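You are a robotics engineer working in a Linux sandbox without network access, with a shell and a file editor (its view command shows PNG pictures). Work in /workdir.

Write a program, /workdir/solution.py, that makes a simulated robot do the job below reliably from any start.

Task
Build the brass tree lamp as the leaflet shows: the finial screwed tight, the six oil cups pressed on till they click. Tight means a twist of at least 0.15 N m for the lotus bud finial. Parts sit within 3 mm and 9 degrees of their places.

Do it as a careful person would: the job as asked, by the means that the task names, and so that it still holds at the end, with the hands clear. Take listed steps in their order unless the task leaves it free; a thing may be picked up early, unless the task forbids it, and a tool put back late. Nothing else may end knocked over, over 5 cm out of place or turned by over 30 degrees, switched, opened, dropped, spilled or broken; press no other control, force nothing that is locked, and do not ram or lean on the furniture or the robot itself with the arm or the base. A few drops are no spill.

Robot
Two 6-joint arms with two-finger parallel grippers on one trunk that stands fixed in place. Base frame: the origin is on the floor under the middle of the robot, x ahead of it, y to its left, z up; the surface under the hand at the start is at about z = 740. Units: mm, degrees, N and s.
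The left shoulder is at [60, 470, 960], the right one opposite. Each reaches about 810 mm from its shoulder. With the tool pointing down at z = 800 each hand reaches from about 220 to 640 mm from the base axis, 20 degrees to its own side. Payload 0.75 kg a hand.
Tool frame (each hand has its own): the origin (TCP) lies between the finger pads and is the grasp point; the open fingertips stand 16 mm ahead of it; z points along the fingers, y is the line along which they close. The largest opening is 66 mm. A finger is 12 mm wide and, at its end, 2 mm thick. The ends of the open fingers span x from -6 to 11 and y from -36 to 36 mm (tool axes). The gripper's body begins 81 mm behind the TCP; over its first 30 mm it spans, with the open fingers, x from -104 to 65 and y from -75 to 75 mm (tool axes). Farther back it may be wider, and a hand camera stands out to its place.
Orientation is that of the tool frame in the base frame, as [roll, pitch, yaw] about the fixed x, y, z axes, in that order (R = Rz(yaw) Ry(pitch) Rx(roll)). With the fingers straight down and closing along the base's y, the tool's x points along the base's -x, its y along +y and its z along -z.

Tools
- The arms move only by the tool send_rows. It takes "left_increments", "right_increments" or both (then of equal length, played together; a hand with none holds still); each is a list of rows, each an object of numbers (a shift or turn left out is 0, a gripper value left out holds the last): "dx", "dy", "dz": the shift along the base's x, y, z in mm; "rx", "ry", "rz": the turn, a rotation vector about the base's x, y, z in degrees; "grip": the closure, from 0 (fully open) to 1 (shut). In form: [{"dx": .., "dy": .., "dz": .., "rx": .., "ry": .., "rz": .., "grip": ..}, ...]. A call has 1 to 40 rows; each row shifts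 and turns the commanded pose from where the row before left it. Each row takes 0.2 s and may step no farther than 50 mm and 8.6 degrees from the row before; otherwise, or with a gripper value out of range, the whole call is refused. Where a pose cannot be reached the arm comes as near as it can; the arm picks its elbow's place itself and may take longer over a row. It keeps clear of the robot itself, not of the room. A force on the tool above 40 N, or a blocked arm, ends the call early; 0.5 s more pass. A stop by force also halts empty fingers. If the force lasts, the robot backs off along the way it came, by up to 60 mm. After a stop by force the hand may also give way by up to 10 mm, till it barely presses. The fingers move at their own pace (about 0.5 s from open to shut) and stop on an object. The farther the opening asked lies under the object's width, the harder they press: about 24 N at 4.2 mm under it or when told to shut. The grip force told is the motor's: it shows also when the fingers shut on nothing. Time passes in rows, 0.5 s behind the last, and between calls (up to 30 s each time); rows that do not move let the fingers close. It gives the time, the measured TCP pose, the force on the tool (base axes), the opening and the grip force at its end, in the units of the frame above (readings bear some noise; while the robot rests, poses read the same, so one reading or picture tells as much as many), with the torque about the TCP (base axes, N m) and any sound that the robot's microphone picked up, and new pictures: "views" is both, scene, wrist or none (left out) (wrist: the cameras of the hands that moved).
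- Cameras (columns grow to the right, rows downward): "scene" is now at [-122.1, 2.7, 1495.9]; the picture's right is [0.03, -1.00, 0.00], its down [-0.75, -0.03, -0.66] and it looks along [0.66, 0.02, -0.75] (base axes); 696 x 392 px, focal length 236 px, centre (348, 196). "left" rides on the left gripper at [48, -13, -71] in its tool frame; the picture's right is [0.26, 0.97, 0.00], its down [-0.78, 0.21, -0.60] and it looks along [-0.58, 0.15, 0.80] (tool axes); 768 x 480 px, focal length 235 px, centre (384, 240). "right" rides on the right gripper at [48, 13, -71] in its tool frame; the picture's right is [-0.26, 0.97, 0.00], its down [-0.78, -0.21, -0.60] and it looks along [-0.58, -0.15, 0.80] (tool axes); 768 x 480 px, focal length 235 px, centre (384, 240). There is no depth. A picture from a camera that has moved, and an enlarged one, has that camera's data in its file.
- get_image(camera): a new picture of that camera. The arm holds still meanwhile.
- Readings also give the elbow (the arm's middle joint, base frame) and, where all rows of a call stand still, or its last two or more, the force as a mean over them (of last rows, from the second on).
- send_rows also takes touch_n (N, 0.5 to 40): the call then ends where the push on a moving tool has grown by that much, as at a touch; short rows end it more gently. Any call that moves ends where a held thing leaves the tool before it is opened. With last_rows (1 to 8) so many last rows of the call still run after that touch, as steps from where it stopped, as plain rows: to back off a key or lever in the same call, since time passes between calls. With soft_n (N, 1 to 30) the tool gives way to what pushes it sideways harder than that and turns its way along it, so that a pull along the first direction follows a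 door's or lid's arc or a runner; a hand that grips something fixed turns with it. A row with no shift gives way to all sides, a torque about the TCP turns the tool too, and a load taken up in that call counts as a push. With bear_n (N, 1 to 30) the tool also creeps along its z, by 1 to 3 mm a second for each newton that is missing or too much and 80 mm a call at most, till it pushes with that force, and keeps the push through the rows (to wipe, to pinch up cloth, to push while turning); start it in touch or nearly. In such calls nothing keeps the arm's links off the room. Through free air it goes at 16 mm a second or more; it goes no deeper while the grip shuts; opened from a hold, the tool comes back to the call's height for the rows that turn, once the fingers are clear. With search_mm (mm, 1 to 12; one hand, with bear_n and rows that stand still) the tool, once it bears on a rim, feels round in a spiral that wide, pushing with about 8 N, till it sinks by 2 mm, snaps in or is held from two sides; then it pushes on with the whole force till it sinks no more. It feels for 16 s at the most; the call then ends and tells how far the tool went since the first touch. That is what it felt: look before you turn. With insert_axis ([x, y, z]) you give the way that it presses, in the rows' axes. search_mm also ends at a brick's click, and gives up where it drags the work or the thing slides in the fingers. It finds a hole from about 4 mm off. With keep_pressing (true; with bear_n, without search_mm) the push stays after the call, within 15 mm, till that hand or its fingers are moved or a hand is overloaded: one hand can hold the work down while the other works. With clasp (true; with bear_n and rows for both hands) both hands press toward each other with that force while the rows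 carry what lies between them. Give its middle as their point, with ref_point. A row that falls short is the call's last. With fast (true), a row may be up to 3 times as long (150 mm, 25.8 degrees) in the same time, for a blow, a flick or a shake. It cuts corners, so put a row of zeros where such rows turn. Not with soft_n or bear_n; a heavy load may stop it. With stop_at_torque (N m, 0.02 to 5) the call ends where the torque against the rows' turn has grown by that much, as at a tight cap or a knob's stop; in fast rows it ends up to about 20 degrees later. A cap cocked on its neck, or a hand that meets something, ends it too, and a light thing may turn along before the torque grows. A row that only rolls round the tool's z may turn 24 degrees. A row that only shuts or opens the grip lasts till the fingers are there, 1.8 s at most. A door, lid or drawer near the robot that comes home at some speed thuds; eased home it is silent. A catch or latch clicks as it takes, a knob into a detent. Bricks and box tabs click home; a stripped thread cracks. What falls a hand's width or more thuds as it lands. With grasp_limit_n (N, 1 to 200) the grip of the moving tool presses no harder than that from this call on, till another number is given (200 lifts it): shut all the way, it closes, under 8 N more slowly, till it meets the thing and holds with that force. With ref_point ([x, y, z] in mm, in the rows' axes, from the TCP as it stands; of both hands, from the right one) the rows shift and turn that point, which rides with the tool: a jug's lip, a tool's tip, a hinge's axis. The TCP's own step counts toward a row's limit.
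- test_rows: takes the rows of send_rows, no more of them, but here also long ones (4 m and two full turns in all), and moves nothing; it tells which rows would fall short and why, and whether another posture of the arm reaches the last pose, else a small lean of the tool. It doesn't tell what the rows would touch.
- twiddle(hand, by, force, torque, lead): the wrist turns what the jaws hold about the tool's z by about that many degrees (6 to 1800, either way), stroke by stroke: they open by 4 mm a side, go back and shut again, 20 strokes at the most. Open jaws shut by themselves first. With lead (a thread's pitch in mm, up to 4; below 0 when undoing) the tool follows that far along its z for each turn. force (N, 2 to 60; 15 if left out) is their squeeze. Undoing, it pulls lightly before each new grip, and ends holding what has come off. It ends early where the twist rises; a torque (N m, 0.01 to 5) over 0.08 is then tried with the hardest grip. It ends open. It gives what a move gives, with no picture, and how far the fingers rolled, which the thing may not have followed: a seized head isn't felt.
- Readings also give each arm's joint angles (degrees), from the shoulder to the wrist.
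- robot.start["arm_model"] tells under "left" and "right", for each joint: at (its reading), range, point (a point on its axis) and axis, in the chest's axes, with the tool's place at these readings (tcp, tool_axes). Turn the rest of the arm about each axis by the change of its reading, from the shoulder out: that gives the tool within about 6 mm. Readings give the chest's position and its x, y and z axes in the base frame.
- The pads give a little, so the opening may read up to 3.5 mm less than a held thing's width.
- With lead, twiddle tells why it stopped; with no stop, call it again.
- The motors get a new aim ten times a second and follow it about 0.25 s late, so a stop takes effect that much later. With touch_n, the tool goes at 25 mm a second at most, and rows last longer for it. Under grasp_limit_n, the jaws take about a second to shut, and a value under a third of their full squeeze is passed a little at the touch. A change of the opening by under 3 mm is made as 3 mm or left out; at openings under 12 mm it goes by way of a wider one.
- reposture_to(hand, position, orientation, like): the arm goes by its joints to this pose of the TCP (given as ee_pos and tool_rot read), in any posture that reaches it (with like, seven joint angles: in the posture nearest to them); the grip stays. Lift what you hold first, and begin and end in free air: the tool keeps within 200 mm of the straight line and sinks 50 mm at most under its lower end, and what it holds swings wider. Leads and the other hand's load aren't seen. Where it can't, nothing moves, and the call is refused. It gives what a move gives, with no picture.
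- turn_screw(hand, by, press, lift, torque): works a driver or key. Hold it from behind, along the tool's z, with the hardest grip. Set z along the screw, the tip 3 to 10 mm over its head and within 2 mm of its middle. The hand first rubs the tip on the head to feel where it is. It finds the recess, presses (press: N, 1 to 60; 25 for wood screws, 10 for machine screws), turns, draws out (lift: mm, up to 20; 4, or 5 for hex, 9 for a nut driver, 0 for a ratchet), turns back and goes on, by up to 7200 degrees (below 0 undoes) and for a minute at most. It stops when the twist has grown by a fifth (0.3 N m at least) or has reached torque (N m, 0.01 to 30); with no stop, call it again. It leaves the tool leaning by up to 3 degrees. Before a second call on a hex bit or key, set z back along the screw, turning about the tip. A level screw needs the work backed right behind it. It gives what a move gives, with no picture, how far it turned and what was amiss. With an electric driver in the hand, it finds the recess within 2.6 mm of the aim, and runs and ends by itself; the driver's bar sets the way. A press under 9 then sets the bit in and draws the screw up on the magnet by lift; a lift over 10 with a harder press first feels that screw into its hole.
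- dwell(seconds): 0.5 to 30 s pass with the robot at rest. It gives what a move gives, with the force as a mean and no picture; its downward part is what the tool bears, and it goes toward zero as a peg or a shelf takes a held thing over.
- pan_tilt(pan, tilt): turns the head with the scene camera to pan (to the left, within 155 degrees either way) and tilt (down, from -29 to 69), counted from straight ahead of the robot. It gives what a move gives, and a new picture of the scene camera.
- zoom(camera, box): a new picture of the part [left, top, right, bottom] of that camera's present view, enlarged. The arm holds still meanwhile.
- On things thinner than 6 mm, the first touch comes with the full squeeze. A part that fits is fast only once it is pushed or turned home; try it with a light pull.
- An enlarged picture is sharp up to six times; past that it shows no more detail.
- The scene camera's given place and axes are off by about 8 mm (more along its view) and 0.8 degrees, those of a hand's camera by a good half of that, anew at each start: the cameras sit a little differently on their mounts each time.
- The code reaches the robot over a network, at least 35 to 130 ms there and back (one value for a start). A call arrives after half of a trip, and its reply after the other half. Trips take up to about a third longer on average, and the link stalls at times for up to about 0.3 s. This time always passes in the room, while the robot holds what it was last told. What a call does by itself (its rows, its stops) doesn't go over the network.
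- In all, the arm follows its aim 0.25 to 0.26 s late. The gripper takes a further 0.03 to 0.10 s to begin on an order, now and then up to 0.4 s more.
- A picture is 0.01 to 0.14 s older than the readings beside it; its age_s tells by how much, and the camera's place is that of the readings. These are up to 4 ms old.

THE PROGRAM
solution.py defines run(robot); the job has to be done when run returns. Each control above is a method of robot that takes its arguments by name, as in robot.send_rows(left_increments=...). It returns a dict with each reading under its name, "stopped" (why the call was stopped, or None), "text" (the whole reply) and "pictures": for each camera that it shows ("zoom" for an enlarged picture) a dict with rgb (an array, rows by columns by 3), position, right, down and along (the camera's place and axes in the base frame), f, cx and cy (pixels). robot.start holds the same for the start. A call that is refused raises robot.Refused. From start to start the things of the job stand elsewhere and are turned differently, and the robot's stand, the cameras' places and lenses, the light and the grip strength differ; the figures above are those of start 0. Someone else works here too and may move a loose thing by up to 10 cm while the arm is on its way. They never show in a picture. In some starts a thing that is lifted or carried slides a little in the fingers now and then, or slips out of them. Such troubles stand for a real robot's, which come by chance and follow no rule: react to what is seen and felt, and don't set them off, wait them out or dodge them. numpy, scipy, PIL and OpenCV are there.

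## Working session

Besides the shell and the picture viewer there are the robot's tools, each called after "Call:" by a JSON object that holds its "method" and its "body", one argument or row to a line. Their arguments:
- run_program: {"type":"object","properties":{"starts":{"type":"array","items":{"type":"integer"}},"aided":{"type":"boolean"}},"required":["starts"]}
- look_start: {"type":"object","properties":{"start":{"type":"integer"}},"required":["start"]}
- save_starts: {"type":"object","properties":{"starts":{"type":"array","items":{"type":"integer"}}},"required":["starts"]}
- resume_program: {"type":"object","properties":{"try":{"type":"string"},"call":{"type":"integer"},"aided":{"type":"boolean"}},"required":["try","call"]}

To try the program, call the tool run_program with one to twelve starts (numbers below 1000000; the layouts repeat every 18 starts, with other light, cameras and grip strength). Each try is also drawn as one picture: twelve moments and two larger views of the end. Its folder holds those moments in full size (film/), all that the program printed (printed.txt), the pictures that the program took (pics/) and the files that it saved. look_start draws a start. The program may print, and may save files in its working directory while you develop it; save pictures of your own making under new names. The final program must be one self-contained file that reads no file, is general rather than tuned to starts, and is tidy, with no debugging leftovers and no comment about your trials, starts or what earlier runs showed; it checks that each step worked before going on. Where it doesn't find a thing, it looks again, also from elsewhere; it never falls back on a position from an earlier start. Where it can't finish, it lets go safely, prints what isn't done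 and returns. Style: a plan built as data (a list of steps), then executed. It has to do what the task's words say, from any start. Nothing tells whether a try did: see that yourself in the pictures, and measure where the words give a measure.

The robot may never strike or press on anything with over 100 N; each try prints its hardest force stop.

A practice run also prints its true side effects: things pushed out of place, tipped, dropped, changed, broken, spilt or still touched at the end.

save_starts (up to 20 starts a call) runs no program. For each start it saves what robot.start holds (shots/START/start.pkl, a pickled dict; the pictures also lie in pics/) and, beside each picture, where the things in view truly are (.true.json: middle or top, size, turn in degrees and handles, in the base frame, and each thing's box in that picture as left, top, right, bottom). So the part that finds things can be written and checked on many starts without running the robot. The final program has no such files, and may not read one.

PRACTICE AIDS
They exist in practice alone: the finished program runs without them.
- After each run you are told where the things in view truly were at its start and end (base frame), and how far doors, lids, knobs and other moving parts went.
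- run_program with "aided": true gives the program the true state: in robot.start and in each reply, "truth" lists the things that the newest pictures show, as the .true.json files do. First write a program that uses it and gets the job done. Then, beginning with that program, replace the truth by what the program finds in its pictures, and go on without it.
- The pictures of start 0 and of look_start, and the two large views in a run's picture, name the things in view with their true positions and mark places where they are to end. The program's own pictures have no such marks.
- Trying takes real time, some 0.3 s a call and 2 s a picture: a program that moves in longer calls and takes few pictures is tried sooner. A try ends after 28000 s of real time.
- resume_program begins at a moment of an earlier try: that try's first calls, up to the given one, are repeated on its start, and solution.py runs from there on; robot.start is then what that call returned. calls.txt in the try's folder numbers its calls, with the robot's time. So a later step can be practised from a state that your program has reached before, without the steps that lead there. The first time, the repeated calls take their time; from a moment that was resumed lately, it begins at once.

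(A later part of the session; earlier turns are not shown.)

```bash
cd /workdir && cat src/e_shapes.py src/f_fitting.py
```

```text
# ---------------------------------------------------------------- shapes
# Every shape is a set of convex pieces. A part's z runs up the lamp's axis from its underside.

def ring(radius, height, count):
    angles = np.arange(count) * 2 * np.pi / count
    return np.column_stack([radius * np.cos(angles), radius * np.sin(angles), np.full(count, height)])


def lathe(*profile, count=24):
    return np.concatenate([ring(radius, height, count) for radius, height in profile])


def block(xs, ys, zs):
    return np.array([[x, y, z] for x in xs for y in ys for z in zs], float)


def tube(start, end, radius):
    along = unit(np.subtract(end, start))
    across = unit(np.cross(along, X if abs(along[0]) < 0.1 else Y))
    circle = ring(radius, 0, 10)[:, :2] @ np.array([across, np.cross(along, across)])
    return np.concatenate([circle + start, circle + end])


def surface_points(piece, spacing):
    """Points all over a convex piece, about that far apart."""
    points = []
    for a, b, c in piece[ConvexHull(piece).simplices]:
        count = int(2 * max(length(b - a), length(c - a), length(c - b)) / spacing) + 1
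        i, j = np.nonzero(np.add.outer(np.arange(count + 1), np.arange(count + 1)) <= count)
        points.append(a + np.outer(i, b - a) / count + np.outer(j, c - a) / count)
    points = np.concatenate([piece] + points)
    return points[np.unique(np.floor(points / spacing + 0.5), axis=0, return_index=True)[1]]


class Shape:
    def __init__(self, pieces, rests=((0, 0),), rough=0.0, dish=False, spacing=4.0):
        """rests: (pitch, roll) of each way that it can lie; rough: how far lobes and facets stray from it;
        dish: the first piece is open at the top; spacing: of the points on its surface."""
        self.pieces, self.rests, self.rough, self.dish, self.spacing = pieces, rests, rough, dish, spacing
        self.corners = np.concatenate(pieces)
        self.low, self.high = self.corners.min(axis=0), self.corners.max(axis=0)
        self.height = self.high[2]
        self.middle = Z * self.height / 2
        self.radius = np.linalg.norm(self.corners - self.middle, axis=1).max()

    @cached_property
    def points(self):
        sets = [surface_points(piece, self.spacing) for piece in self.pieces]
        if self.dish:
            rim, out = sets[0][:, 2].max(), np.hypot(sets[0][:, 0], sets[0][:, 1])
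            sets[0][(sets[0][:, 2] > rim - 0.1) & (out < out.max() - 9), 2] = 2.0
        return np.concatenate(sets + [self.corners])

    @cached_property
    def planes(self):
        sets = [np.unique(ConvexHull(piece).equations.round(4), axis=0) for piece in self.pieces]
        return np.concatenate(sets), np.cumsum([0] + [len(planes) for planes in sets[:-1]])

    def distances(self, points):
        """How far each point is from each piece; a little too small beside edges, negative inside."""
        planes, starts = self.planes
        return np.maximum.reduceat(points @ planes[:, :3].T + planes[:, 3], starts, axis=1)


def cross_arm(reach):
    pieces = [block((-12, 12), (-12, 12), (0, 16))]
    stretch = (reach - 12) / 43.5
    bends = [(12, 10.8), (12 + 9 * stretch, 11.2), (12 + 26 * stretch, 4.1), (reach - 8 * stretch, 3.9),
             (reach, 9)]
    for side in (1, -1):
        pieces += [tube((side * x0, 0, z0), (side * x1, 0, z1), 3.3)
                   for (x0, z0), (x1, z1) in zip(bends, bends[1:])]
        pieces += [lathe(*profile, count=16) + X * side * reach for profile in (
            ((4.5, 8.5), (10, 13.3), (10, 16)), ((3.3, 16), (3.3, 23.5), (2.2, 25)))]
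    return Shape(pieces, ((0, 0), (0, 90), (0, 140)))


PEG_REACH = {"long arm": 103.5, "middle arm": 79.5, "short arm": 55.5}
SHAPES = {
    "foot": Shape([lathe((63, 0), (63, 3), (57, 7.5), (42, 13), count=48), lathe((42, 13), (20, 21)),
                   lathe((20, 21), (13, 28)), lathe((14.5, 28), (14.5, 32))], rough=0.3, spacing=6.0),
    "drip plate": Shape([lathe((47.5, 0), (56.3, 12.5), count=40), lathe((11.7, 2), (11.7, 18))],
                        ((0, 0), (175, 0)), rough=1.8, dish=True),
    "bead": Shape([lathe((10.8, 0), (11.8, 0.8), (11.8, 3), (10.2, 5)),
                   lathe((10.2, 5), (13.4, 8.8), (13.4, 17.2), (10.2, 21)),
                   lathe((10.2, 21), (11.8, 23), (11.8, 25.2), (10.8, 26))], ((0, 0), (90, 0))),
    "top bowl": Shape([np.concatenate([lathe((25.5, 0)), lathe((33.8 + 2.3 * np.cos(np.arange(40) * np.pi / 4), 12),
                                                               count=40)]), lathe((11.2, 2), (11.2, 16))],
                      ((0, 0), (173, 0)), rough=0.4, dish=True),
    "finial": Shape([lathe((11.2, 0), (11.2, 3), (8, 5.3)),
                     lathe((8, 5.3), (13.2, 13), (13.2, 25), (2.8, 39)),
                     lathe((2.8, 39), (0.8, 46))], ((90, 0), (120, 0), (0, 0)), rough=0.2),
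    "cup": Shape([lathe((11, 0), (11, 1.7), (7.5, 5)), lathe((7.5, 5), (7.5, 9)),
                  lathe((7.5, 9), (15.8, 14.3), (17.8, 17.5), (18.7, 21.5), (18.7, 27.2))],
                 ((0, 0), (70, 0), (180, 0)), rough=0.2),
    **{kind: cross_arm(reach) for kind, reach in PEG_REACH.items()}}
ROD_HALF, ROD_SHOULDER, STUD_RADIUS, ROD_TOP = 4.5, 211.0, 2.9, 230.0
ROD = Shape([block((-ROD_HALF, ROD_HALF), (-ROD_HALF, ROD_HALF), (32, ROD_SHOULDER)),
             lathe((STUD_RADIUS, ROD_SHOULDER), (STUD_RADIUS, ROD_TOP), count=12)])
FINGER_SECTIONS = (  # z, x from and to, inner and outer face beyond half the opening
    (16, -1, 9, 0, 2.5), (-30, -19, 17, 4.5, 24), (-50, -28, 27, 6.5, 30), (-74, -22, 22, 7, 30))


@lru_cache(maxsize=None)
def gripper(hand, width):
    """The fingers (the first four pieces), rail, motor, camera mounts and wrist, in the tool's frame."""
    pieces = []
    for side in (1, -1):
        sections = [block((x0, x1), (side * (width / 2 + inner), side * (width / 2 + outer)), (z,))
                    for z, x0, x1, inner, outer in FINGER_SECTIONS]
        pieces += [np.concatenate(sections[:2]), np.concatenate(sections[1:])]
    outline = [(-40, -113), (-60, -110), (-100, -93), (-111, -97), (-119, -119), (-78, -140), (-40, -135)]
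    cube = [(42, -83), (56, -69), (66, -82), (49, -95)]
    return Shape(pieces + [
        np.concatenate([block((-18, 22), (-76, 76), (-72,)), block((-30, 30), (-76, 76), (-96, -104))]),
        block((-41, 22), (-30, 30), (-85, -205)),
        np.array([[x, y, z] for x, z in outline for y in (-25, 25)], float),
        np.array([[x, -SIDE[hand] * y, z] for x, z in cube + [(20, -84), (20, -91)] for y in (2, 25)], float)],
                 spacing=14.0)


class Thing:
    """A shape at a pose."""

    def __init__(self, kind, frame, shape=None):
        self.kind, self.frame, self.shape = kind, frame, shape or SHAPES[kind]

    @property
    def middle(self):
        return apply(self.frame, self.shape.middle)

    @property
    def tilt(self):
        return angle(self.frame[:3, 2], Z)

    def corners(self):
        return apply(self.frame, self.shape.corners)

    def points(self):
        return apply(self.frame, self.shape.points)


# ---------------------------------------------------------------- fitting shapes to pictures

def brassiness(rgb):
    """From 0 for felt, wood and grey to 1 for brass."""
    red, green, blue = np.moveaxis(rgb, -1, 0)
    yellow = (0.74 * green - 0.076 * red - blue) / (0.16 * green + 5)
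    glint = np.minimum((green - 185) / 25, (np.minimum(red, green) - blue - 22) / 15)
    return np.clip(np.maximum(yellow, glint), 0, 1).astype(np.float32)


def hulls(thing, view, nearer_than=np.inf):
    """The outline of each piece in a view, as points in space and as pixels."""
    corners = thing.corners()
    pixels, depths, first = view.project(corners), view.depth(corners), 0
    for piece in thing.shape.pieces:
        span = np.s_[first:first + len(piece)]
        first += len(piece)
        if 3 < depths[span].min() < nearer_than:
            order = cv2.convexHull(pixels[span].astype(np.float32), returnPoints=False)[:, 0]
            yield corners[span][order], pixels[span][order]


def fill(mask, polygons):
    for polygon in polygons:
        cv2.fillConvexPoly(mask, np.clip((polygon - 0.5) * 8, -1e6, 1e6).round().astype(np.int32), 1, shift=3)
    return mask


def cover(view, things, nearer_than=np.inf):
    mask = np.zeros(view.rgb.shape[:2], np.uint8)
    return fill(mask, (pixels for thing in things for _, pixels in hulls(thing, view, nearer_than)))


def clear_sight(view, thing, others):
    """Where in a view neither the robot stands before a thing nor another thing before or behind it."""
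    depth = view.depth(thing.middle)
    mask = cover(view, others) | cover(view, view.robot, depth + 5)
    return 1 - cv2.dilate(mask, np.ones((2 * int(1.5 * view.focal / depth) + 3,) * 2, np.uint8))


def outline(thing, view, clear):
    """Points along the visible silhouette, with their outward directions in the picture."""
    scale = view.focal / view.depth(thing.middle)
    spacing = max(2.0, scale * (0.7 + thing.shape.radius / 50))
    pieces, points, normals = list(hulls(thing, view)), [np.zeros((0, 3))], [np.zeros((0, 2))]
    for corners, pixels in pieces:
        sides = np.roll(pixels, -1, axis=0) - pixels
        marks = np.concatenate([[0], np.cumsum(np.linalg.norm(sides, axis=1))])
        places = np.interp(np.arange(spacing / 2, marks[-1], spacing), marks, np.arange(len(marks)))
        side, share = places.astype(int), places[:, None] % 1
        points.append(corners[side] * (1 - share) + np.roll(corners, -1, axis=0)[side] * share)
        normals.append(unit(sides[side, ::-1] * [1, -1]))
    points, normals = np.concatenate(points), np.concatenate(normals)
    outside = view.project(points) + normals * max(1.5, 0.6 * scale)
    keep = view.inside(outside, 3 * scale + 1)
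    columns, rows = outside[keep].astype(int).T
    body = fill(np.zeros_like(clear), (pixels for _, pixels in pieces))
    keep[keep] = (body[rows, columns] == 0) & (clear[rows, columns] > 0)
    return points[keep], normals[keep]


def edge_offsets(view, points, normals, reach):
    """How far outward (mm) the brass ends at each point of an outline, and whether it ends there at all."""
    scale = view.focal / view.depth(points)[:, None]
    step = max(0.7 / scale.mean(), reach / 12)
    offsets = np.arange(-int(reach / step) - 4, int(reach / step) + 5) * step
    pixels = view.project(points)[:, None] + normals[:, None] * (offsets * scale)[..., None]
    brass = view.sample(view.brass, pixels) / 255
    drop = (brass[:, :-4] + brass[:, 1:-3] - brass[:, 3:-1] - brass[:, 4:]) / 2
    best = 1 + (drop * np.exp(-0.5 * (offsets[2:-2] / reach) ** 2))[:, 1:-1].argmax(axis=1)
    before, at, after = (drop[np.arange(len(best)), best + shift] for shift in (-1, 0, 1))
    between_samples = np.clip((after - before) / np.maximum(2 * (2 * at - before - after), 1e-3), -0.5, 0.5)
    return offsets[2:-2][best] + between_samples * step, at > 0.3


def edge_slopes(view, points, normals, middle):
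    """How each outline point moves outward with a shift (mm) or a turn (degrees) about the middle."""
    flat = (view.project(points) - view.centre) / view.focal
    outward = np.column_stack([normals, -(flat * normals).sum(axis=1)]) @ view.frame[:3, :3].T
    return np.column_stack([outward, np.radians(np.cross(points - middle, outward))])


def doubt(shifts, turns, axes=np.eye(3)):
    """The covariance of a pose that may be off by so much along and about three axes."""
    return block_diag(*[axes @ np.diag(np.square(three, dtype=float)) @ axes.T for three in (shifts, turns)])


def view_doubt(view, point):
    """How far (mm) a calibrated view may show a point off its place."""
    return 0.2 + 0.002 * length(point - view.eye)


class Fit:
    """The poses of things, refined together on the edges of their silhouettes in several views.

    Each view may shift as a whole, so how the things stand to each other comes out best."""

    def __init__(self, guesses, views, others, reaches=(5, 3, 2, 1.2), marks=None):
        """guesses: (thing, how far its pose may be off, see doubt); marks: for some views, a point on the first thing's axis and where it is seen."""
        starts, self.views = [thing for thing, _ in guesses], views
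        self.things = [Thing(thing.kind, thing.frame, thing.shape) for thing in starts]
        self.clear = {(part, index): clear_sight(view, thing, others + starts[:part] + starts[part + 1:])
                      for part, thing in enumerate(starts) for index, view in enumerate(views)
                      if view.shows(thing.middle, thing.shape.radius)}
        self.posed = 6 * len(starts)
        self.covariance = block_diag(*[spread for _, spread in guesses],
                                     *[view_doubt(view, starts[-1].middle) ** 2 * np.eye(2) for view in views])
        prior, self.values = np.linalg.inv(self.covariance), np.zeros(len(self.covariance))
        self.found, self.sought = np.zeros((2, len(starts)))
        marked = [self.marked(index, *marks[view]) for index, view in enumerate(views) if view in (marks or {})]
        for reach in reaches:
            self.sought[:] = 0
            blocks = marked + [block for key in self.clear for block in self.edges(*key, reach)]
            if not blocks:
                return
            slope, offset, grain, owner = map(np.concatenate, zip(*blocks))
            for tolerance in (reach, reach / 2, reach / 3, reach / 3):
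                miss = (offset - slope @ self.values) / np.maximum(tolerance, grain)
                trust = 0.3 / grain ** 2 / (1 + miss ** 2 * (owner >= 0)) ** 2
                self.covariance = np.linalg.inv((slope.T * trust) @ slope + prior)
                self.values = self.covariance @ (slope.T * trust) @ offset
            for thing, start, six in zip(self.things, starts, self.values[:self.posed].reshape(-1, 6)):
                thing.frame = shifted(turned(start.frame, six[3:], start.middle), six[:3])
            agreement = np.exp(-0.5 * ((offset - slope @ self.values) / (1.3 * grain)) ** 2)
            self.found = np.array([agreement[owner == part].sum() for part in range(len(starts))])

    def slopes(self, part, index, points, normals):
        slope = np.zeros((len(points), len(self.values)))
        slope[:, 6 * part:6 * part + 6] = edge_slopes(self.views[index], points, normals, self.things[part].middle)
        slope[:, self.posed + 2 * index:self.posed + 2 * index + 2] = normals
        return slope

    def marked(self, index, point, seen):
        view = self.views[index]
        along = unit(view.project(point + Z) - view.project(point))
        normal = np.array([along[1], -along[0]])
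        offset = (view.project(seen) - view.project(point)) @ normal * view.depth(point) / view.focal
        return self.slopes(0, index, point[None], normal[None]), [offset], [0.06], [-1]

    def edges(self, part, index, reach):
        thing, view = self.things[part], self.views[index]
        shift = self.values[self.posed + 2 * index:self.posed + 2 * index + 2]
        points, normals = outline(thing, view, self.clear[part, index])
        if len(points) >= 5:
            self.sought[part] += len(points)
            offset, seen = edge_offsets(view, points + view.frame[:3, :2] @ shift, normals,
                                        reach + 1.5 * thing.shape.rough)
            slope = self.slopes(part, index, points[seen], normals[seen])
            grain = 0.3 + thing.shape.rough + 0.4 * view.depth(thing.middle) / view.focal
            yield slope, offset[seen] + slope @ self.values, np.full(len(slope), grain), np.full(len(slope), part)

    @property
    def thing(self):
        return self.things[-1]

    @property
    def support(self):
        """The share of the last thing's outline that the pictures bear out."""
        return self.found[-1] / (self.sought[-1] + 15)


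def brass_areas(thing, view, clear):
    """Areas (square mm) in a view: of a thing's visible silhouette, of brass in it, of brass just round it."""
    scale = view.focal / view.depth(thing.middle)
    pixels = view.project(thing.corners())
    low = np.clip(pixels.min(axis=0) - 6 * scale, 0, view.size - 1).astype(int)
    high = np.clip(pixels.max(axis=0) + 6 * scale, low + 1, view.size).astype(int)
    window = np.s_[low[1]:high[1], low[0]:high[0]]
    body, brass, clear = cover(view, [thing])[window], view.brass[window] / 255, clear[window]
    away = cv2.distanceTransform(1 - body, cv2.DIST_L2, 3) / scale
    return np.array([(body * clear).sum(), (body * clear * brass).sum(),
                     (((away > 1) & (away < 5)) * clear * brass).sum()]) / scale ** 2


# ---------------------------------------------------------------- the steel rod

ACROSS_STEP = 0.1
ACROSS = np.arange(-160, 161) * ACROSS_STEP


def rod_edges(view, axis, others):
    """How strong the edges that run along the rod are, at each distance across it; None where it is hidden."""
    across = unit(np.cross(Z, axis[0] - view.eye))
    pixels = view.project(axis[:, None] + across * ACROSS[:, None])
    hidden = cover(view, others + view.robot, view.depth(axis).max())
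    middle = pixels[:, 80:-80]
    good = view.inside(middle, 2).all(axis=1) & ~view.sample(hidden, middle).any(axis=1) & (view.depth(axis) > 30)
    if good.sum() < 16:
        return None
    colours = np.log(view.sample(view.rgb, pixels[good]).astype(np.float32) + 20)
    blur = max(0.12, 0.5 * view.depth(axis[good]).mean() / view.focal) / ACROSS_STEP
    steps = np.gradient(cv2.GaussianBlur(colours, (0, 0), blur, sigmaY=4), axis=1)
    strength = np.sqrt(np.abs(steps).sum(axis=-1)).mean(axis=0)
    return strength / np.median(strength) - 1, across, axis[good].mean(axis=0)


def rod_score(strength, eye, across, point, yaws):
    """How well edges fit the square rod's corners, for each yaw and each shift across."""
    angles = np.radians(yaws[:, None] + [45, 135, 225, 315])
    corners = 2 ** 0.5 * ROD_HALF * np.dstack([np.cos(angles), np.sin(angles)])
    sight = (point - eye)[:2]
    depths = 1 + corners @ sight / (sight @ sight)
    places = corners @ across[:2] / depths
    left, right = places.min(axis=1), places.max(axis=1)
    front = places[np.arange(len(yaws)), depths.argmin(axis=1)]
    first, last, middle = (np.interp(place[:, None] + ACROSS[80:-80], ACROSS, strength)
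                           for place in (left, right, front))
    apart = np.clip(np.minimum(front - left, right - front), 0, 1)[:, None]
    return 2 * np.sqrt(np.maximum(first, 0) * np.maximum(last, 0)) + 0.4 * apart * middle


def sight_rod(frame, bare_from, views, others, yaws):
    """The rod's yaw, and for each view that shows it a point of its axis and where that is seen."""
    axis = apply(frame, Z * np.arange(bare_from + 3, ROD_SHOULDER - 3, 0.8)[:, None])
    edges = {view: rod_edges(view, axis, others) for view in views if len(axis)}
    edges = {view: found for view, found in edges.items() if found}
    scores = {view: rod_score(strength, view.eye, across, point, yaws)
              for view, (strength, across, point) in edges.items()}
    if not scores:
        return None, {}
    best = sum(score.max(axis=1) for score in scores.values()).argmax()
    if DEBUG: print('rod',[(v.camera,yaws[s.max(1).argmax()].round(1),s[best].max().round(1),ACROSS[80+s[best].argmax()].round(1)) for v,s in scores.items()])
    return yaws[best], {view: (point, point + across * ACROSS[80 + scores[view][best].argmax()])
                        for view, (_, across, point) in edges.items() if scores[view][best].max() > 1.0}
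```

```bash
cd /workdir && cat src/g_survey.py src/h_planning.py
```

```text
# ---------------------------------------------------------------- finding the parts on the table

SURVEY_STEP, SURVEY_HEIGHT = 2.0, 758.0


class Mat:
    def __init__(self, scene_views):
        box = mat_box(top_view(scene_views, table_points(2.0, MAT), 8))
        corners = TABLE_AREA[0] + 2.0 * cv2.boxPoints(box)[:, ::-1].astype(float)
        self.centre, sides = corners.mean(axis=0), corners[[1, 3]] - corners[0]
        self.axes, self.half = unit(sides), np.linalg.norm(sides, axis=1) / 2 + 3
        outline = self.centre + (self.half * [[1, 1], [1, -1], [-1, -1], [-1, 1]]) @ self.axes
        self.piece = np.array([[x, y, z] for x, y in outline for z in (TABLE - 50, MAT)])

    def inset(self, points):
        """How far inside the mat's edge points lie."""
        return (self.half - np.abs((points[..., :2] - self.centre) @ self.axes.T)).min(axis=-1)

    def floor(self, points):
        return np.where(self.inset(points) > 0, MAT, TABLE)

    def lay(self, shape, spot, axes):
        """The pose of a shape that lies with its middle over a spot."""
        lowest = ((shape.corners - shape.middle) @ axes[2]).min()
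        return pose(np.array([*spot[:2], self.floor(np.asarray(spot)) - lowest]) - axes @ shape.middle, axes)

    def gap(self, thing):
        """How far a thing's lowest point is above what it lies on."""
        corners = thing.corners()
        return (corners[:, 2] - self.floor(corners)).min()

    def straddled_by(self, thing):
        insets = self.inset(thing.corners())
        return insets.min() < 4 and insets.max() > -4


def find_leaflet(scene_views, mat):
    """A wedge round the leaflet, which stands behind the mat and leans away from the robot."""
    points = table_points(2.0, TABLE)
    colours = top_view(scene_views, points, 8)
    red, blue = tints(colours)
    white = (np.abs(red) < 0.14) & (blue > -0.3) & (colours[..., 1] > 0.9 * np.median(colours[mat.inset(points) > 0, 1]))
    white &= (points[..., 0] > mat.centre[0]) & (mat.inset(points) < 0) & (np.abs(points[..., 1] - mat.centre[1]) < 330)
    white = cv2.morphologyEx(np.uint8(white), cv2.MORPH_OPEN, np.ones((4, 4)))
    columns = np.flatnonzero(white.sum(axis=0) > 8)
    if len(columns) < 40:
        return []
    x, y, _ = points[white.argmax(axis=0)[columns], columns].T
    slope = np.median((x[30:] - x[:-30]) / (y[30:] - y[:-30]))
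    front = np.median(x - slope * y)
    ends = y[np.abs(x - slope * y - front) < 6][[0, -1]] + [-15, 15]
    return [np.array([[front + slope * end + back, end, height]
                      for end in ends for back, height in ((-5, TABLE), (45, 985), (250, TABLE))])]


def ways_to_lie(thing):
    """For each way that a part can lie, the axes at each yaw that looks different."""
    for pitch, roll in thing.shape.rests:
        if thing.kind in PEG_REACH:
            yaws = np.arange(0, 180, 400 / thing.shape.radius)
        elif 0 < pitch < 170:
            yaws = np.arange(0, 180 if thing.kind == "bead" else 360, 24)
        else:
            yaws = np.arange(0, 72, 12) if thing.kind == "top bowl" else [0]
        yield [turn(Z * yaw) @ turn(Y * pitch) @ turn(X * roll) for yaw in yaws]


def flattened(things, view, origin):
    """The outlines of things as cells (column, row) of a top view."""
    return [((view.hit(pixels, SURVEY_HEIGHT)[:, :2] - origin) / SURVEY_STEP + 0.5)[:, ::-1]
            for thing in things for _, pixels in hulls(thing, view) if view.rays(pixels)[:, 2].max() < -0.1]


def best_match(thing, view, evidence, origin):
    """Slides a thing over a top view: its best score, and where its middle is then."""
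    flats = flattened([thing], view, origin)
    low, high = np.floor(np.concatenate(flats).min(axis=0)), np.ceil(np.concatenate(flats).max(axis=0))
    stamp = fill(np.zeros((high - low + 1)[::-1].astype(int), np.uint8), [flat - low for flat in flats])
    if np.any(np.array(stamp.shape) > evidence.shape):
        return -np.inf, thing.middle
    _, score, _, cell = cv2.minMaxLoc(cv2.matchTemplate(evidence, stamp.astype(np.float32), cv2.TM_CCORR))
    return score, thing.middle + [*((cell - low)[::-1] * SURVEY_STEP), 0]


def rest_fit(thing, views, others, mat):
    """Fits a part that lies on the table, where at the mat's edge it may lean; returns it with its merit."""
    on_edge = mat.straddled_by(thing)
    tilt = 15 if on_edge else 4 if thing.tilt > 20 else 0.3
    fit = Fit([(thing, doubt([5, 5, 6 if on_edge else 1.2], [tilt, tilt, 20]))], views, others,
              (8, 6, 4, 3, 2, 1.2) if on_edge else (6, 4, 2, 1.2))
    seen, brass, beside = sum((brass_areas(fit.thing, views[index], clear) for (_, index), clear in fit.clear.items()),
                              np.zeros(3))
    fit.merit = fit.support ** 0.5 * max(2.5 * brass - 1.5 * seen - beside, 0)
    if abs(mat.gap(fit.thing)) > (6 if on_edge else 4):
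        fit.merit *= 0.6
    if (fit.thing.tilt > 35) != (thing.kind == "finial"):
        fit.merit *= 0.92
    return fit


def sharpest(views, point, count):
    """The views that show a place on the table best."""
    clear = [view for view in views if view.depth(point) > 25 and view.inside(view.project(point), 10)
             and angle(view.eye - point, Z) < 70 and not view.hides(point)]
    return sorted(clear, key=lambda view: length(point - view.eye) / view.focal)[:count]


def identify(spot, view, evidence, origin, views, others, kinds, mat):
    """The fit of the kind of part, and way to lie, that explains a patch of brass best."""
    guesses = []
    for kind in kinds:
        shape = SHAPES[kind]
        for turns in ways_to_lie(Thing(kind, np.eye(4))):
            matches = sorted(((*best_match(Thing(kind, mat.lay(shape, spot, axes)), view, evidence, origin), axes)
                              for axes in turns), key=lambda match: -match[0])
            guesses += [(score, Thing(kind, mat.lay(shape, middle, axes))) for score, middle, axes in matches[:2]]
    least = max(0.6 * max(score for score, _ in guesses), 40)
    fits = [rest_fit(thing, views, others, mat) for score, thing in guesses if score > least]
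    if DEBUG>1: print('   ',[(f.thing.kind,round(f.thing.tilt),round(f.support,2),round(f.merit)) for f in sorted(fits,key=lambda f:-f.merit)[:5]])
    return max(fits, key=lambda fit: fit.merit, default=None)


def survey(spotters, helpers, known, wanted, mat, blind=()):
    """Finds wanted parts (a Counter of kinds) as brass that the known things don't explain.

    The spotters are pictures from one place; the helpers, from other places, serve to tell parts apart."""
    points, view = table_points(SURVEY_STEP, SURVEY_HEIGHT), spotters[0]
    colours = top_view(spotters, points, 3 * SURVEY_STEP)
    brass = cv2.morphologyEx(brassiness(colours), cv2.MORPH_CLOSE, np.ones((3, 3)))
    unseen = colours.sum(axis=-1) == 0

    def shadow(things, margin):
        return grown(fill(np.zeros(brass.shape, np.uint8), flattened(things, view, TABLE_AREA[0])), margin)

    found, tried, known = [], np.zeros(brass.shape, bool), list(known)
    unseen |= shadow(view.robot + list(blind), 1)
    while kinds := list(wanted - Counter(thing.kind for thing in found)):
        evidence = np.where(shadow(known, 1) | unseen, -0.15, 2 * brass - 1).astype(np.float32)
        solid = cv2.morphologyEx(np.uint8((evidence > 0) & ~tried), cv2.MORPH_OPEN, np.ones((3, 3)))
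        count, labels, stats, centres = cv2.connectedComponentsWithStats(solid)
        if count < 2 or stats[1:, cv2.CC_STAT_AREA].max() < 60:
            break
        label = 1 + stats[1:, cv2.CC_STAT_AREA].argmax()
        left, top, wide, high, _ = stats[label]
        row, column = max(top - 70, 0), max(left - 70, 0)
        window = np.s_[row:top + high + 70, column:left + wide + 70]
        spot = np.append(TABLE_AREA[0] + centres[label, ::-1] * SURVEY_STEP, SURVEY_HEIGHT)
        views = sorted(spotters, key=lambda view: np.abs(view.project(spot) / view.size - 0.5).max())[:1]
        fit = identify(spot, view, np.where(grown(labels[window] == label, 3), evidence[window],
                                            np.minimum(evidence[window], 0.4)),
                       TABLE_AREA[0] + np.array([row, column]) * SURVEY_STEP,
                       views + sharpest(helpers, spot, 3), known, kinds, mat)
        if DEBUG: print(stats[label,4],fit and (fit.thing.kind,fit.thing.middle.round(),round(fit.thing.tilt),round(fit.support,2),fit.sought))
        if fit and fit.support > 0.3 and fit.merit > 0 and (shadow([fit.thing], 1) & (labels == label)).sum() > 30:
            found.append(fit.thing)
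            known += [fit.thing] + [Thing("rod", fit.thing.frame, ROD)] * (fit.thing.kind == "foot")
        else:
            tried |= labels == label
    return found


# ---------------------------------------------------------------- planning

FAR = 35.0  # gaps wider than this are not told apart
PLATFORM = block((-300, 205), (-700, 700), (700, 845))
Grip = namedtuple("Grip", "height width opening")  # where a part is held, its width there, the fingers' opening
GRIPS = {"drip plate": Grip(15.5, 23.4, 42), "top bowl": Grip(15, 22.4, 35), "bead": Grip(14, 26.8, 43),
         "cup": Grip(23, 37, 53), "finial": Grip(19, 26.6, 43), **dict.fromkeys(PEG_REACH, Grip(13.5, 24, 40))}
STANDOFF = 55.0  # how far from a part the hand stops to look

HOVER = 14.0  # how far above the rod or a peg a part stops to be lined up


class Option(namedtuple("Option", "cost hand tool above")):
    """A way to take or leave a part; above: how far the tool stays over the usual height."""

    def __lt__(self, other):
        return self.cost < other.cost


class Seat(namedtuple("Seat", "kind frame rise slide")):
    """Where a part goes; it is put on from rise above, and may slide the last way by itself."""

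    def frames(self):
        return [self.frame @ pose(rotation=turn(Z * spin))
                for spin in ((0, 180) if self.kind in PEG_REACH else range(0, 360, 15))]


class Space:
    """What one arm has to keep clear of."""

    def __init__(self, chain, hand, things, furniture):
        self.chain, self.hand, self.furniture = chain, hand, furniture
        self.points = np.concatenate([thing.points() for thing in things] + [np.zeros((1, 3))])
        self.high = self.points[self.points[:, 2] > MAT + 40]

    def room(self, body):
        """The gap round a body; the furniture's flat faces count as a little farther off."""
        local = apply(inverse(body.frame), self.points)
        near = local[np.all((local > body.shape.low - FAR) & (local < body.shape.high + FAR), axis=1)]
        return min(body.shape.distances(near).min(initial=FAR), self.furniture.distances(body.points()).min() + 5)

    def gap(self, q, width, load=None):
        """The gap round the forearm, the gripper and its load (a thing in the tool's frame)."""
        elbow, wrist, tool = self.chain.links(q)
        along, offsets = unit(wrist - elbow), self.high - elbow
        offsets -= np.clip(offsets @ along, 0, FOREARM)[:, None] * along
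        gap = min(np.linalg.norm(offsets, axis=1).min(initial=99) - LINK_RADIUS,
                  self.room(Thing("gripper", tool, gripper(self.hand, round(width)))))
        return min(gap, self.room(Thing(load.kind, tool @ load.frame))) if load else gap

    def free(self, start, end, width, load, margin):
        """Whether the straight way in joint space keeps a margin, or near its ends as much as they do."""
        reach = np.abs(end - start) @ np.radians([600, 550, 450, 220, 260, 150]) * 0.6 + 1e-6
        first, last = self.gap(start, width, load), self.gap(end, width, load)
        done, gap = 0.0, first
        while done < reach:
            need = min(margin, first - 2 + 0.1 * done, last - 2 + 0.1 * (reach - done))
            if gap < need:
                return False
            done += max(gap - need, 8) + 4
            gap = self.gap(start + (end - start) * min(done / reach, 1), width, load)
        return True

    def route(self, start, end, width, load=None, margin=22):
        """Corners of a free way between two postures, the end included."""
        if self.free(start, end, width, load, margin):
            return [end]
        random, nodes = np.random.default_rng(0), [start, end]
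        for spread in np.repeat([10, 18, 28], 90):
            q = start + (end - start) * np.clip(random.uniform(-0.3, 1.3), 0, 1) + random.normal(0, spread, 6)
            q[1] -= abs(random.normal(0, spread / 2))
            if len(nodes) < 70 and self.chain.comfortable(q) and self.gap(q, width, load) > margin + 3:
                nodes.append(q)
        nodes = np.array(nodes)
        costs = np.linalg.norm((nodes[:, None] - nodes) * [1, 1, 1, 0.5, 0.5, 0.4], axis=2) + 8
        checked = set()
        while True:
            totals, onward = dijkstra(costs, indices=1, return_predecessors=True)
            if np.isinf(totals[0]):
                raise Trouble("no free way for the " + self.hand + " arm")
            way = [0]
            while way[-1] != 1:
                way.append(onward[way[-1]])
            for a, b in zip(way, way[1:]):
                if (a, b) not in checked and not self.free(nodes[a], nodes[b], width, load, margin):
                    costs[a, b] = costs[b, a] = 0
                    break
                checked.add((a, b))
            else:
                return list(nodes[way[1:]])

    def strain(self, tools, width, load=None, least=4.0):
        """How awkward a sequence of tool poses is; infinite where it can't be done."""
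        postures = []
        for tool in tools:
            postures.append(self.chain.posture(tool))
            if postures[-1] is None:
                return np.inf
        postures, gap = np.array(postures), FAR
        if np.abs(np.diff(postures, axis=0)).max(initial=0) > 50:
            return np.inf
        for q in postures:
            gap = min(gap, self.gap(q, width, load))
            if gap < least:
                return np.inf
        return 12 / gap + (15 / postures[:, 4].min()) ** 2 + (25 / postures[:, 2].min()) ** 2 \
            + (np.abs(postures[:, [3, 5]]).max() / 150) ** 2


def hold(kind, lean):
    """The tool's pose in the frame of a part that it holds at a lean from the part's axis."""
    axes = tool_axes(0, lean)
    return pose(Z * GRIPS[kind].height - axes @ PAD, axes)


@lru_cache(maxsize=None)
def leans(kind):
    """The leans at which the open gripper fits round a part."""
    fingers = gripper("left", GRIPS[kind].opening)
    return [lean for lean in range(-40, 141, 5) if fingers.distances(
        apply(inverse(hold(kind, lean)), SHAPES[kind].points)).min() > (0.5 if SHAPES[kind].dish else 5)]


def grasps(thing, lean):
    """The tool poses that hold a part at a lean with the fingers closing about level."""
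    frames = [thing.frame]
    if thing.kind == "bead" and thing.tilt > 45:
        frames.append(turned(thing.frame, thing.frame[:3, 0] * 180, thing.middle))
    for frame in frames:
        if thing.kind in PEG_REACH:
            spins = (0, 180)
        else:
            up = frame[2, :3]
            spins = bearing(up) + np.array([0, 180]) if thing.tilt % 155 > 25 else np.arange(0, 360, 15)
        for spin in spins:
            yield frame @ pose(rotation=turn(Z * spin)) @ hold(thing.kind, lean)


def backed(tool, distance):
    """A tool pose some way back along the way in, which runs between the fingers and the vertical."""
    return shifted(tool, unit(1.2 * Z - tool[:3, 2]) * distance)


def withdrawn(tool):
    """A tool pose from which the open fingers are clear of what they held on the lamp."""
    return shifted(tool, -45 * unit(tool[:3, 2] * [1, 1, 0.4]))


def table_options(spaces, thing, allowed):
    """For each hand and lean, the least awkward way to take a part up from the table or to put it down there."""
    options = {}
    for raised in (0, 3.5, 6.5):
        for hand, lean in allowed:
            for tool in grasps(thing, lean):
                tool = shifted(tool, Z * raised)
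                cost = raised / 2 + spaces[hand].strain([backed(tool, far) for far in (0, 18, STANDOFF)],
                                                        GRIPS[thing.kind].opening, least=4 if raised else 6)
                if cost < options.get((hand, lean), (np.inf,))[0]:
                    options[hand, lean] = Option(cost, hand, tool, raised)
        if len(options) >= 3:
            break
    return options


def seat_option(space, seat, tool):
    """How awkward it is to bring a part down to its seat with the tool ending at a pose, or at the lowest
    height above that where there is room; from there the part has to slide down the rod by itself."""
    opening, best = GRIPS[seat.kind].opening, Option(np.inf, space.hand, tool, 0)
    cost = space.strain([shifted(tool, Z * (seat.rise + HOVER))], opening)
    for height in np.linspace(seat.rise, 0, int(seat.rise / 16) + 2):
        here = shifted(tool, Z * height)
        cost = max(cost, space.strain([here], opening)) if cost < np.inf else cost
        if cost == np.inf:
            break
        if height <= seat.slide and cost + height / 25 < best.cost \
                and space.strain([here, withdrawn(here)], opening) < np.inf:
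            best = Option(cost + height / 25, space.hand, tool, height)
    return best


def seat_options(spaces, seat, allowed):
    """For each hand and lean, the least awkward way to seat a part."""
    options = {}
    for hand, lean in allowed:
        best = min(seat_option(spaces[hand], seat, frame @ hold(seat.kind, lean)) for frame in seat.frames())
        if best.cost < np.inf:
            options[hand, lean] = best
    return options
```

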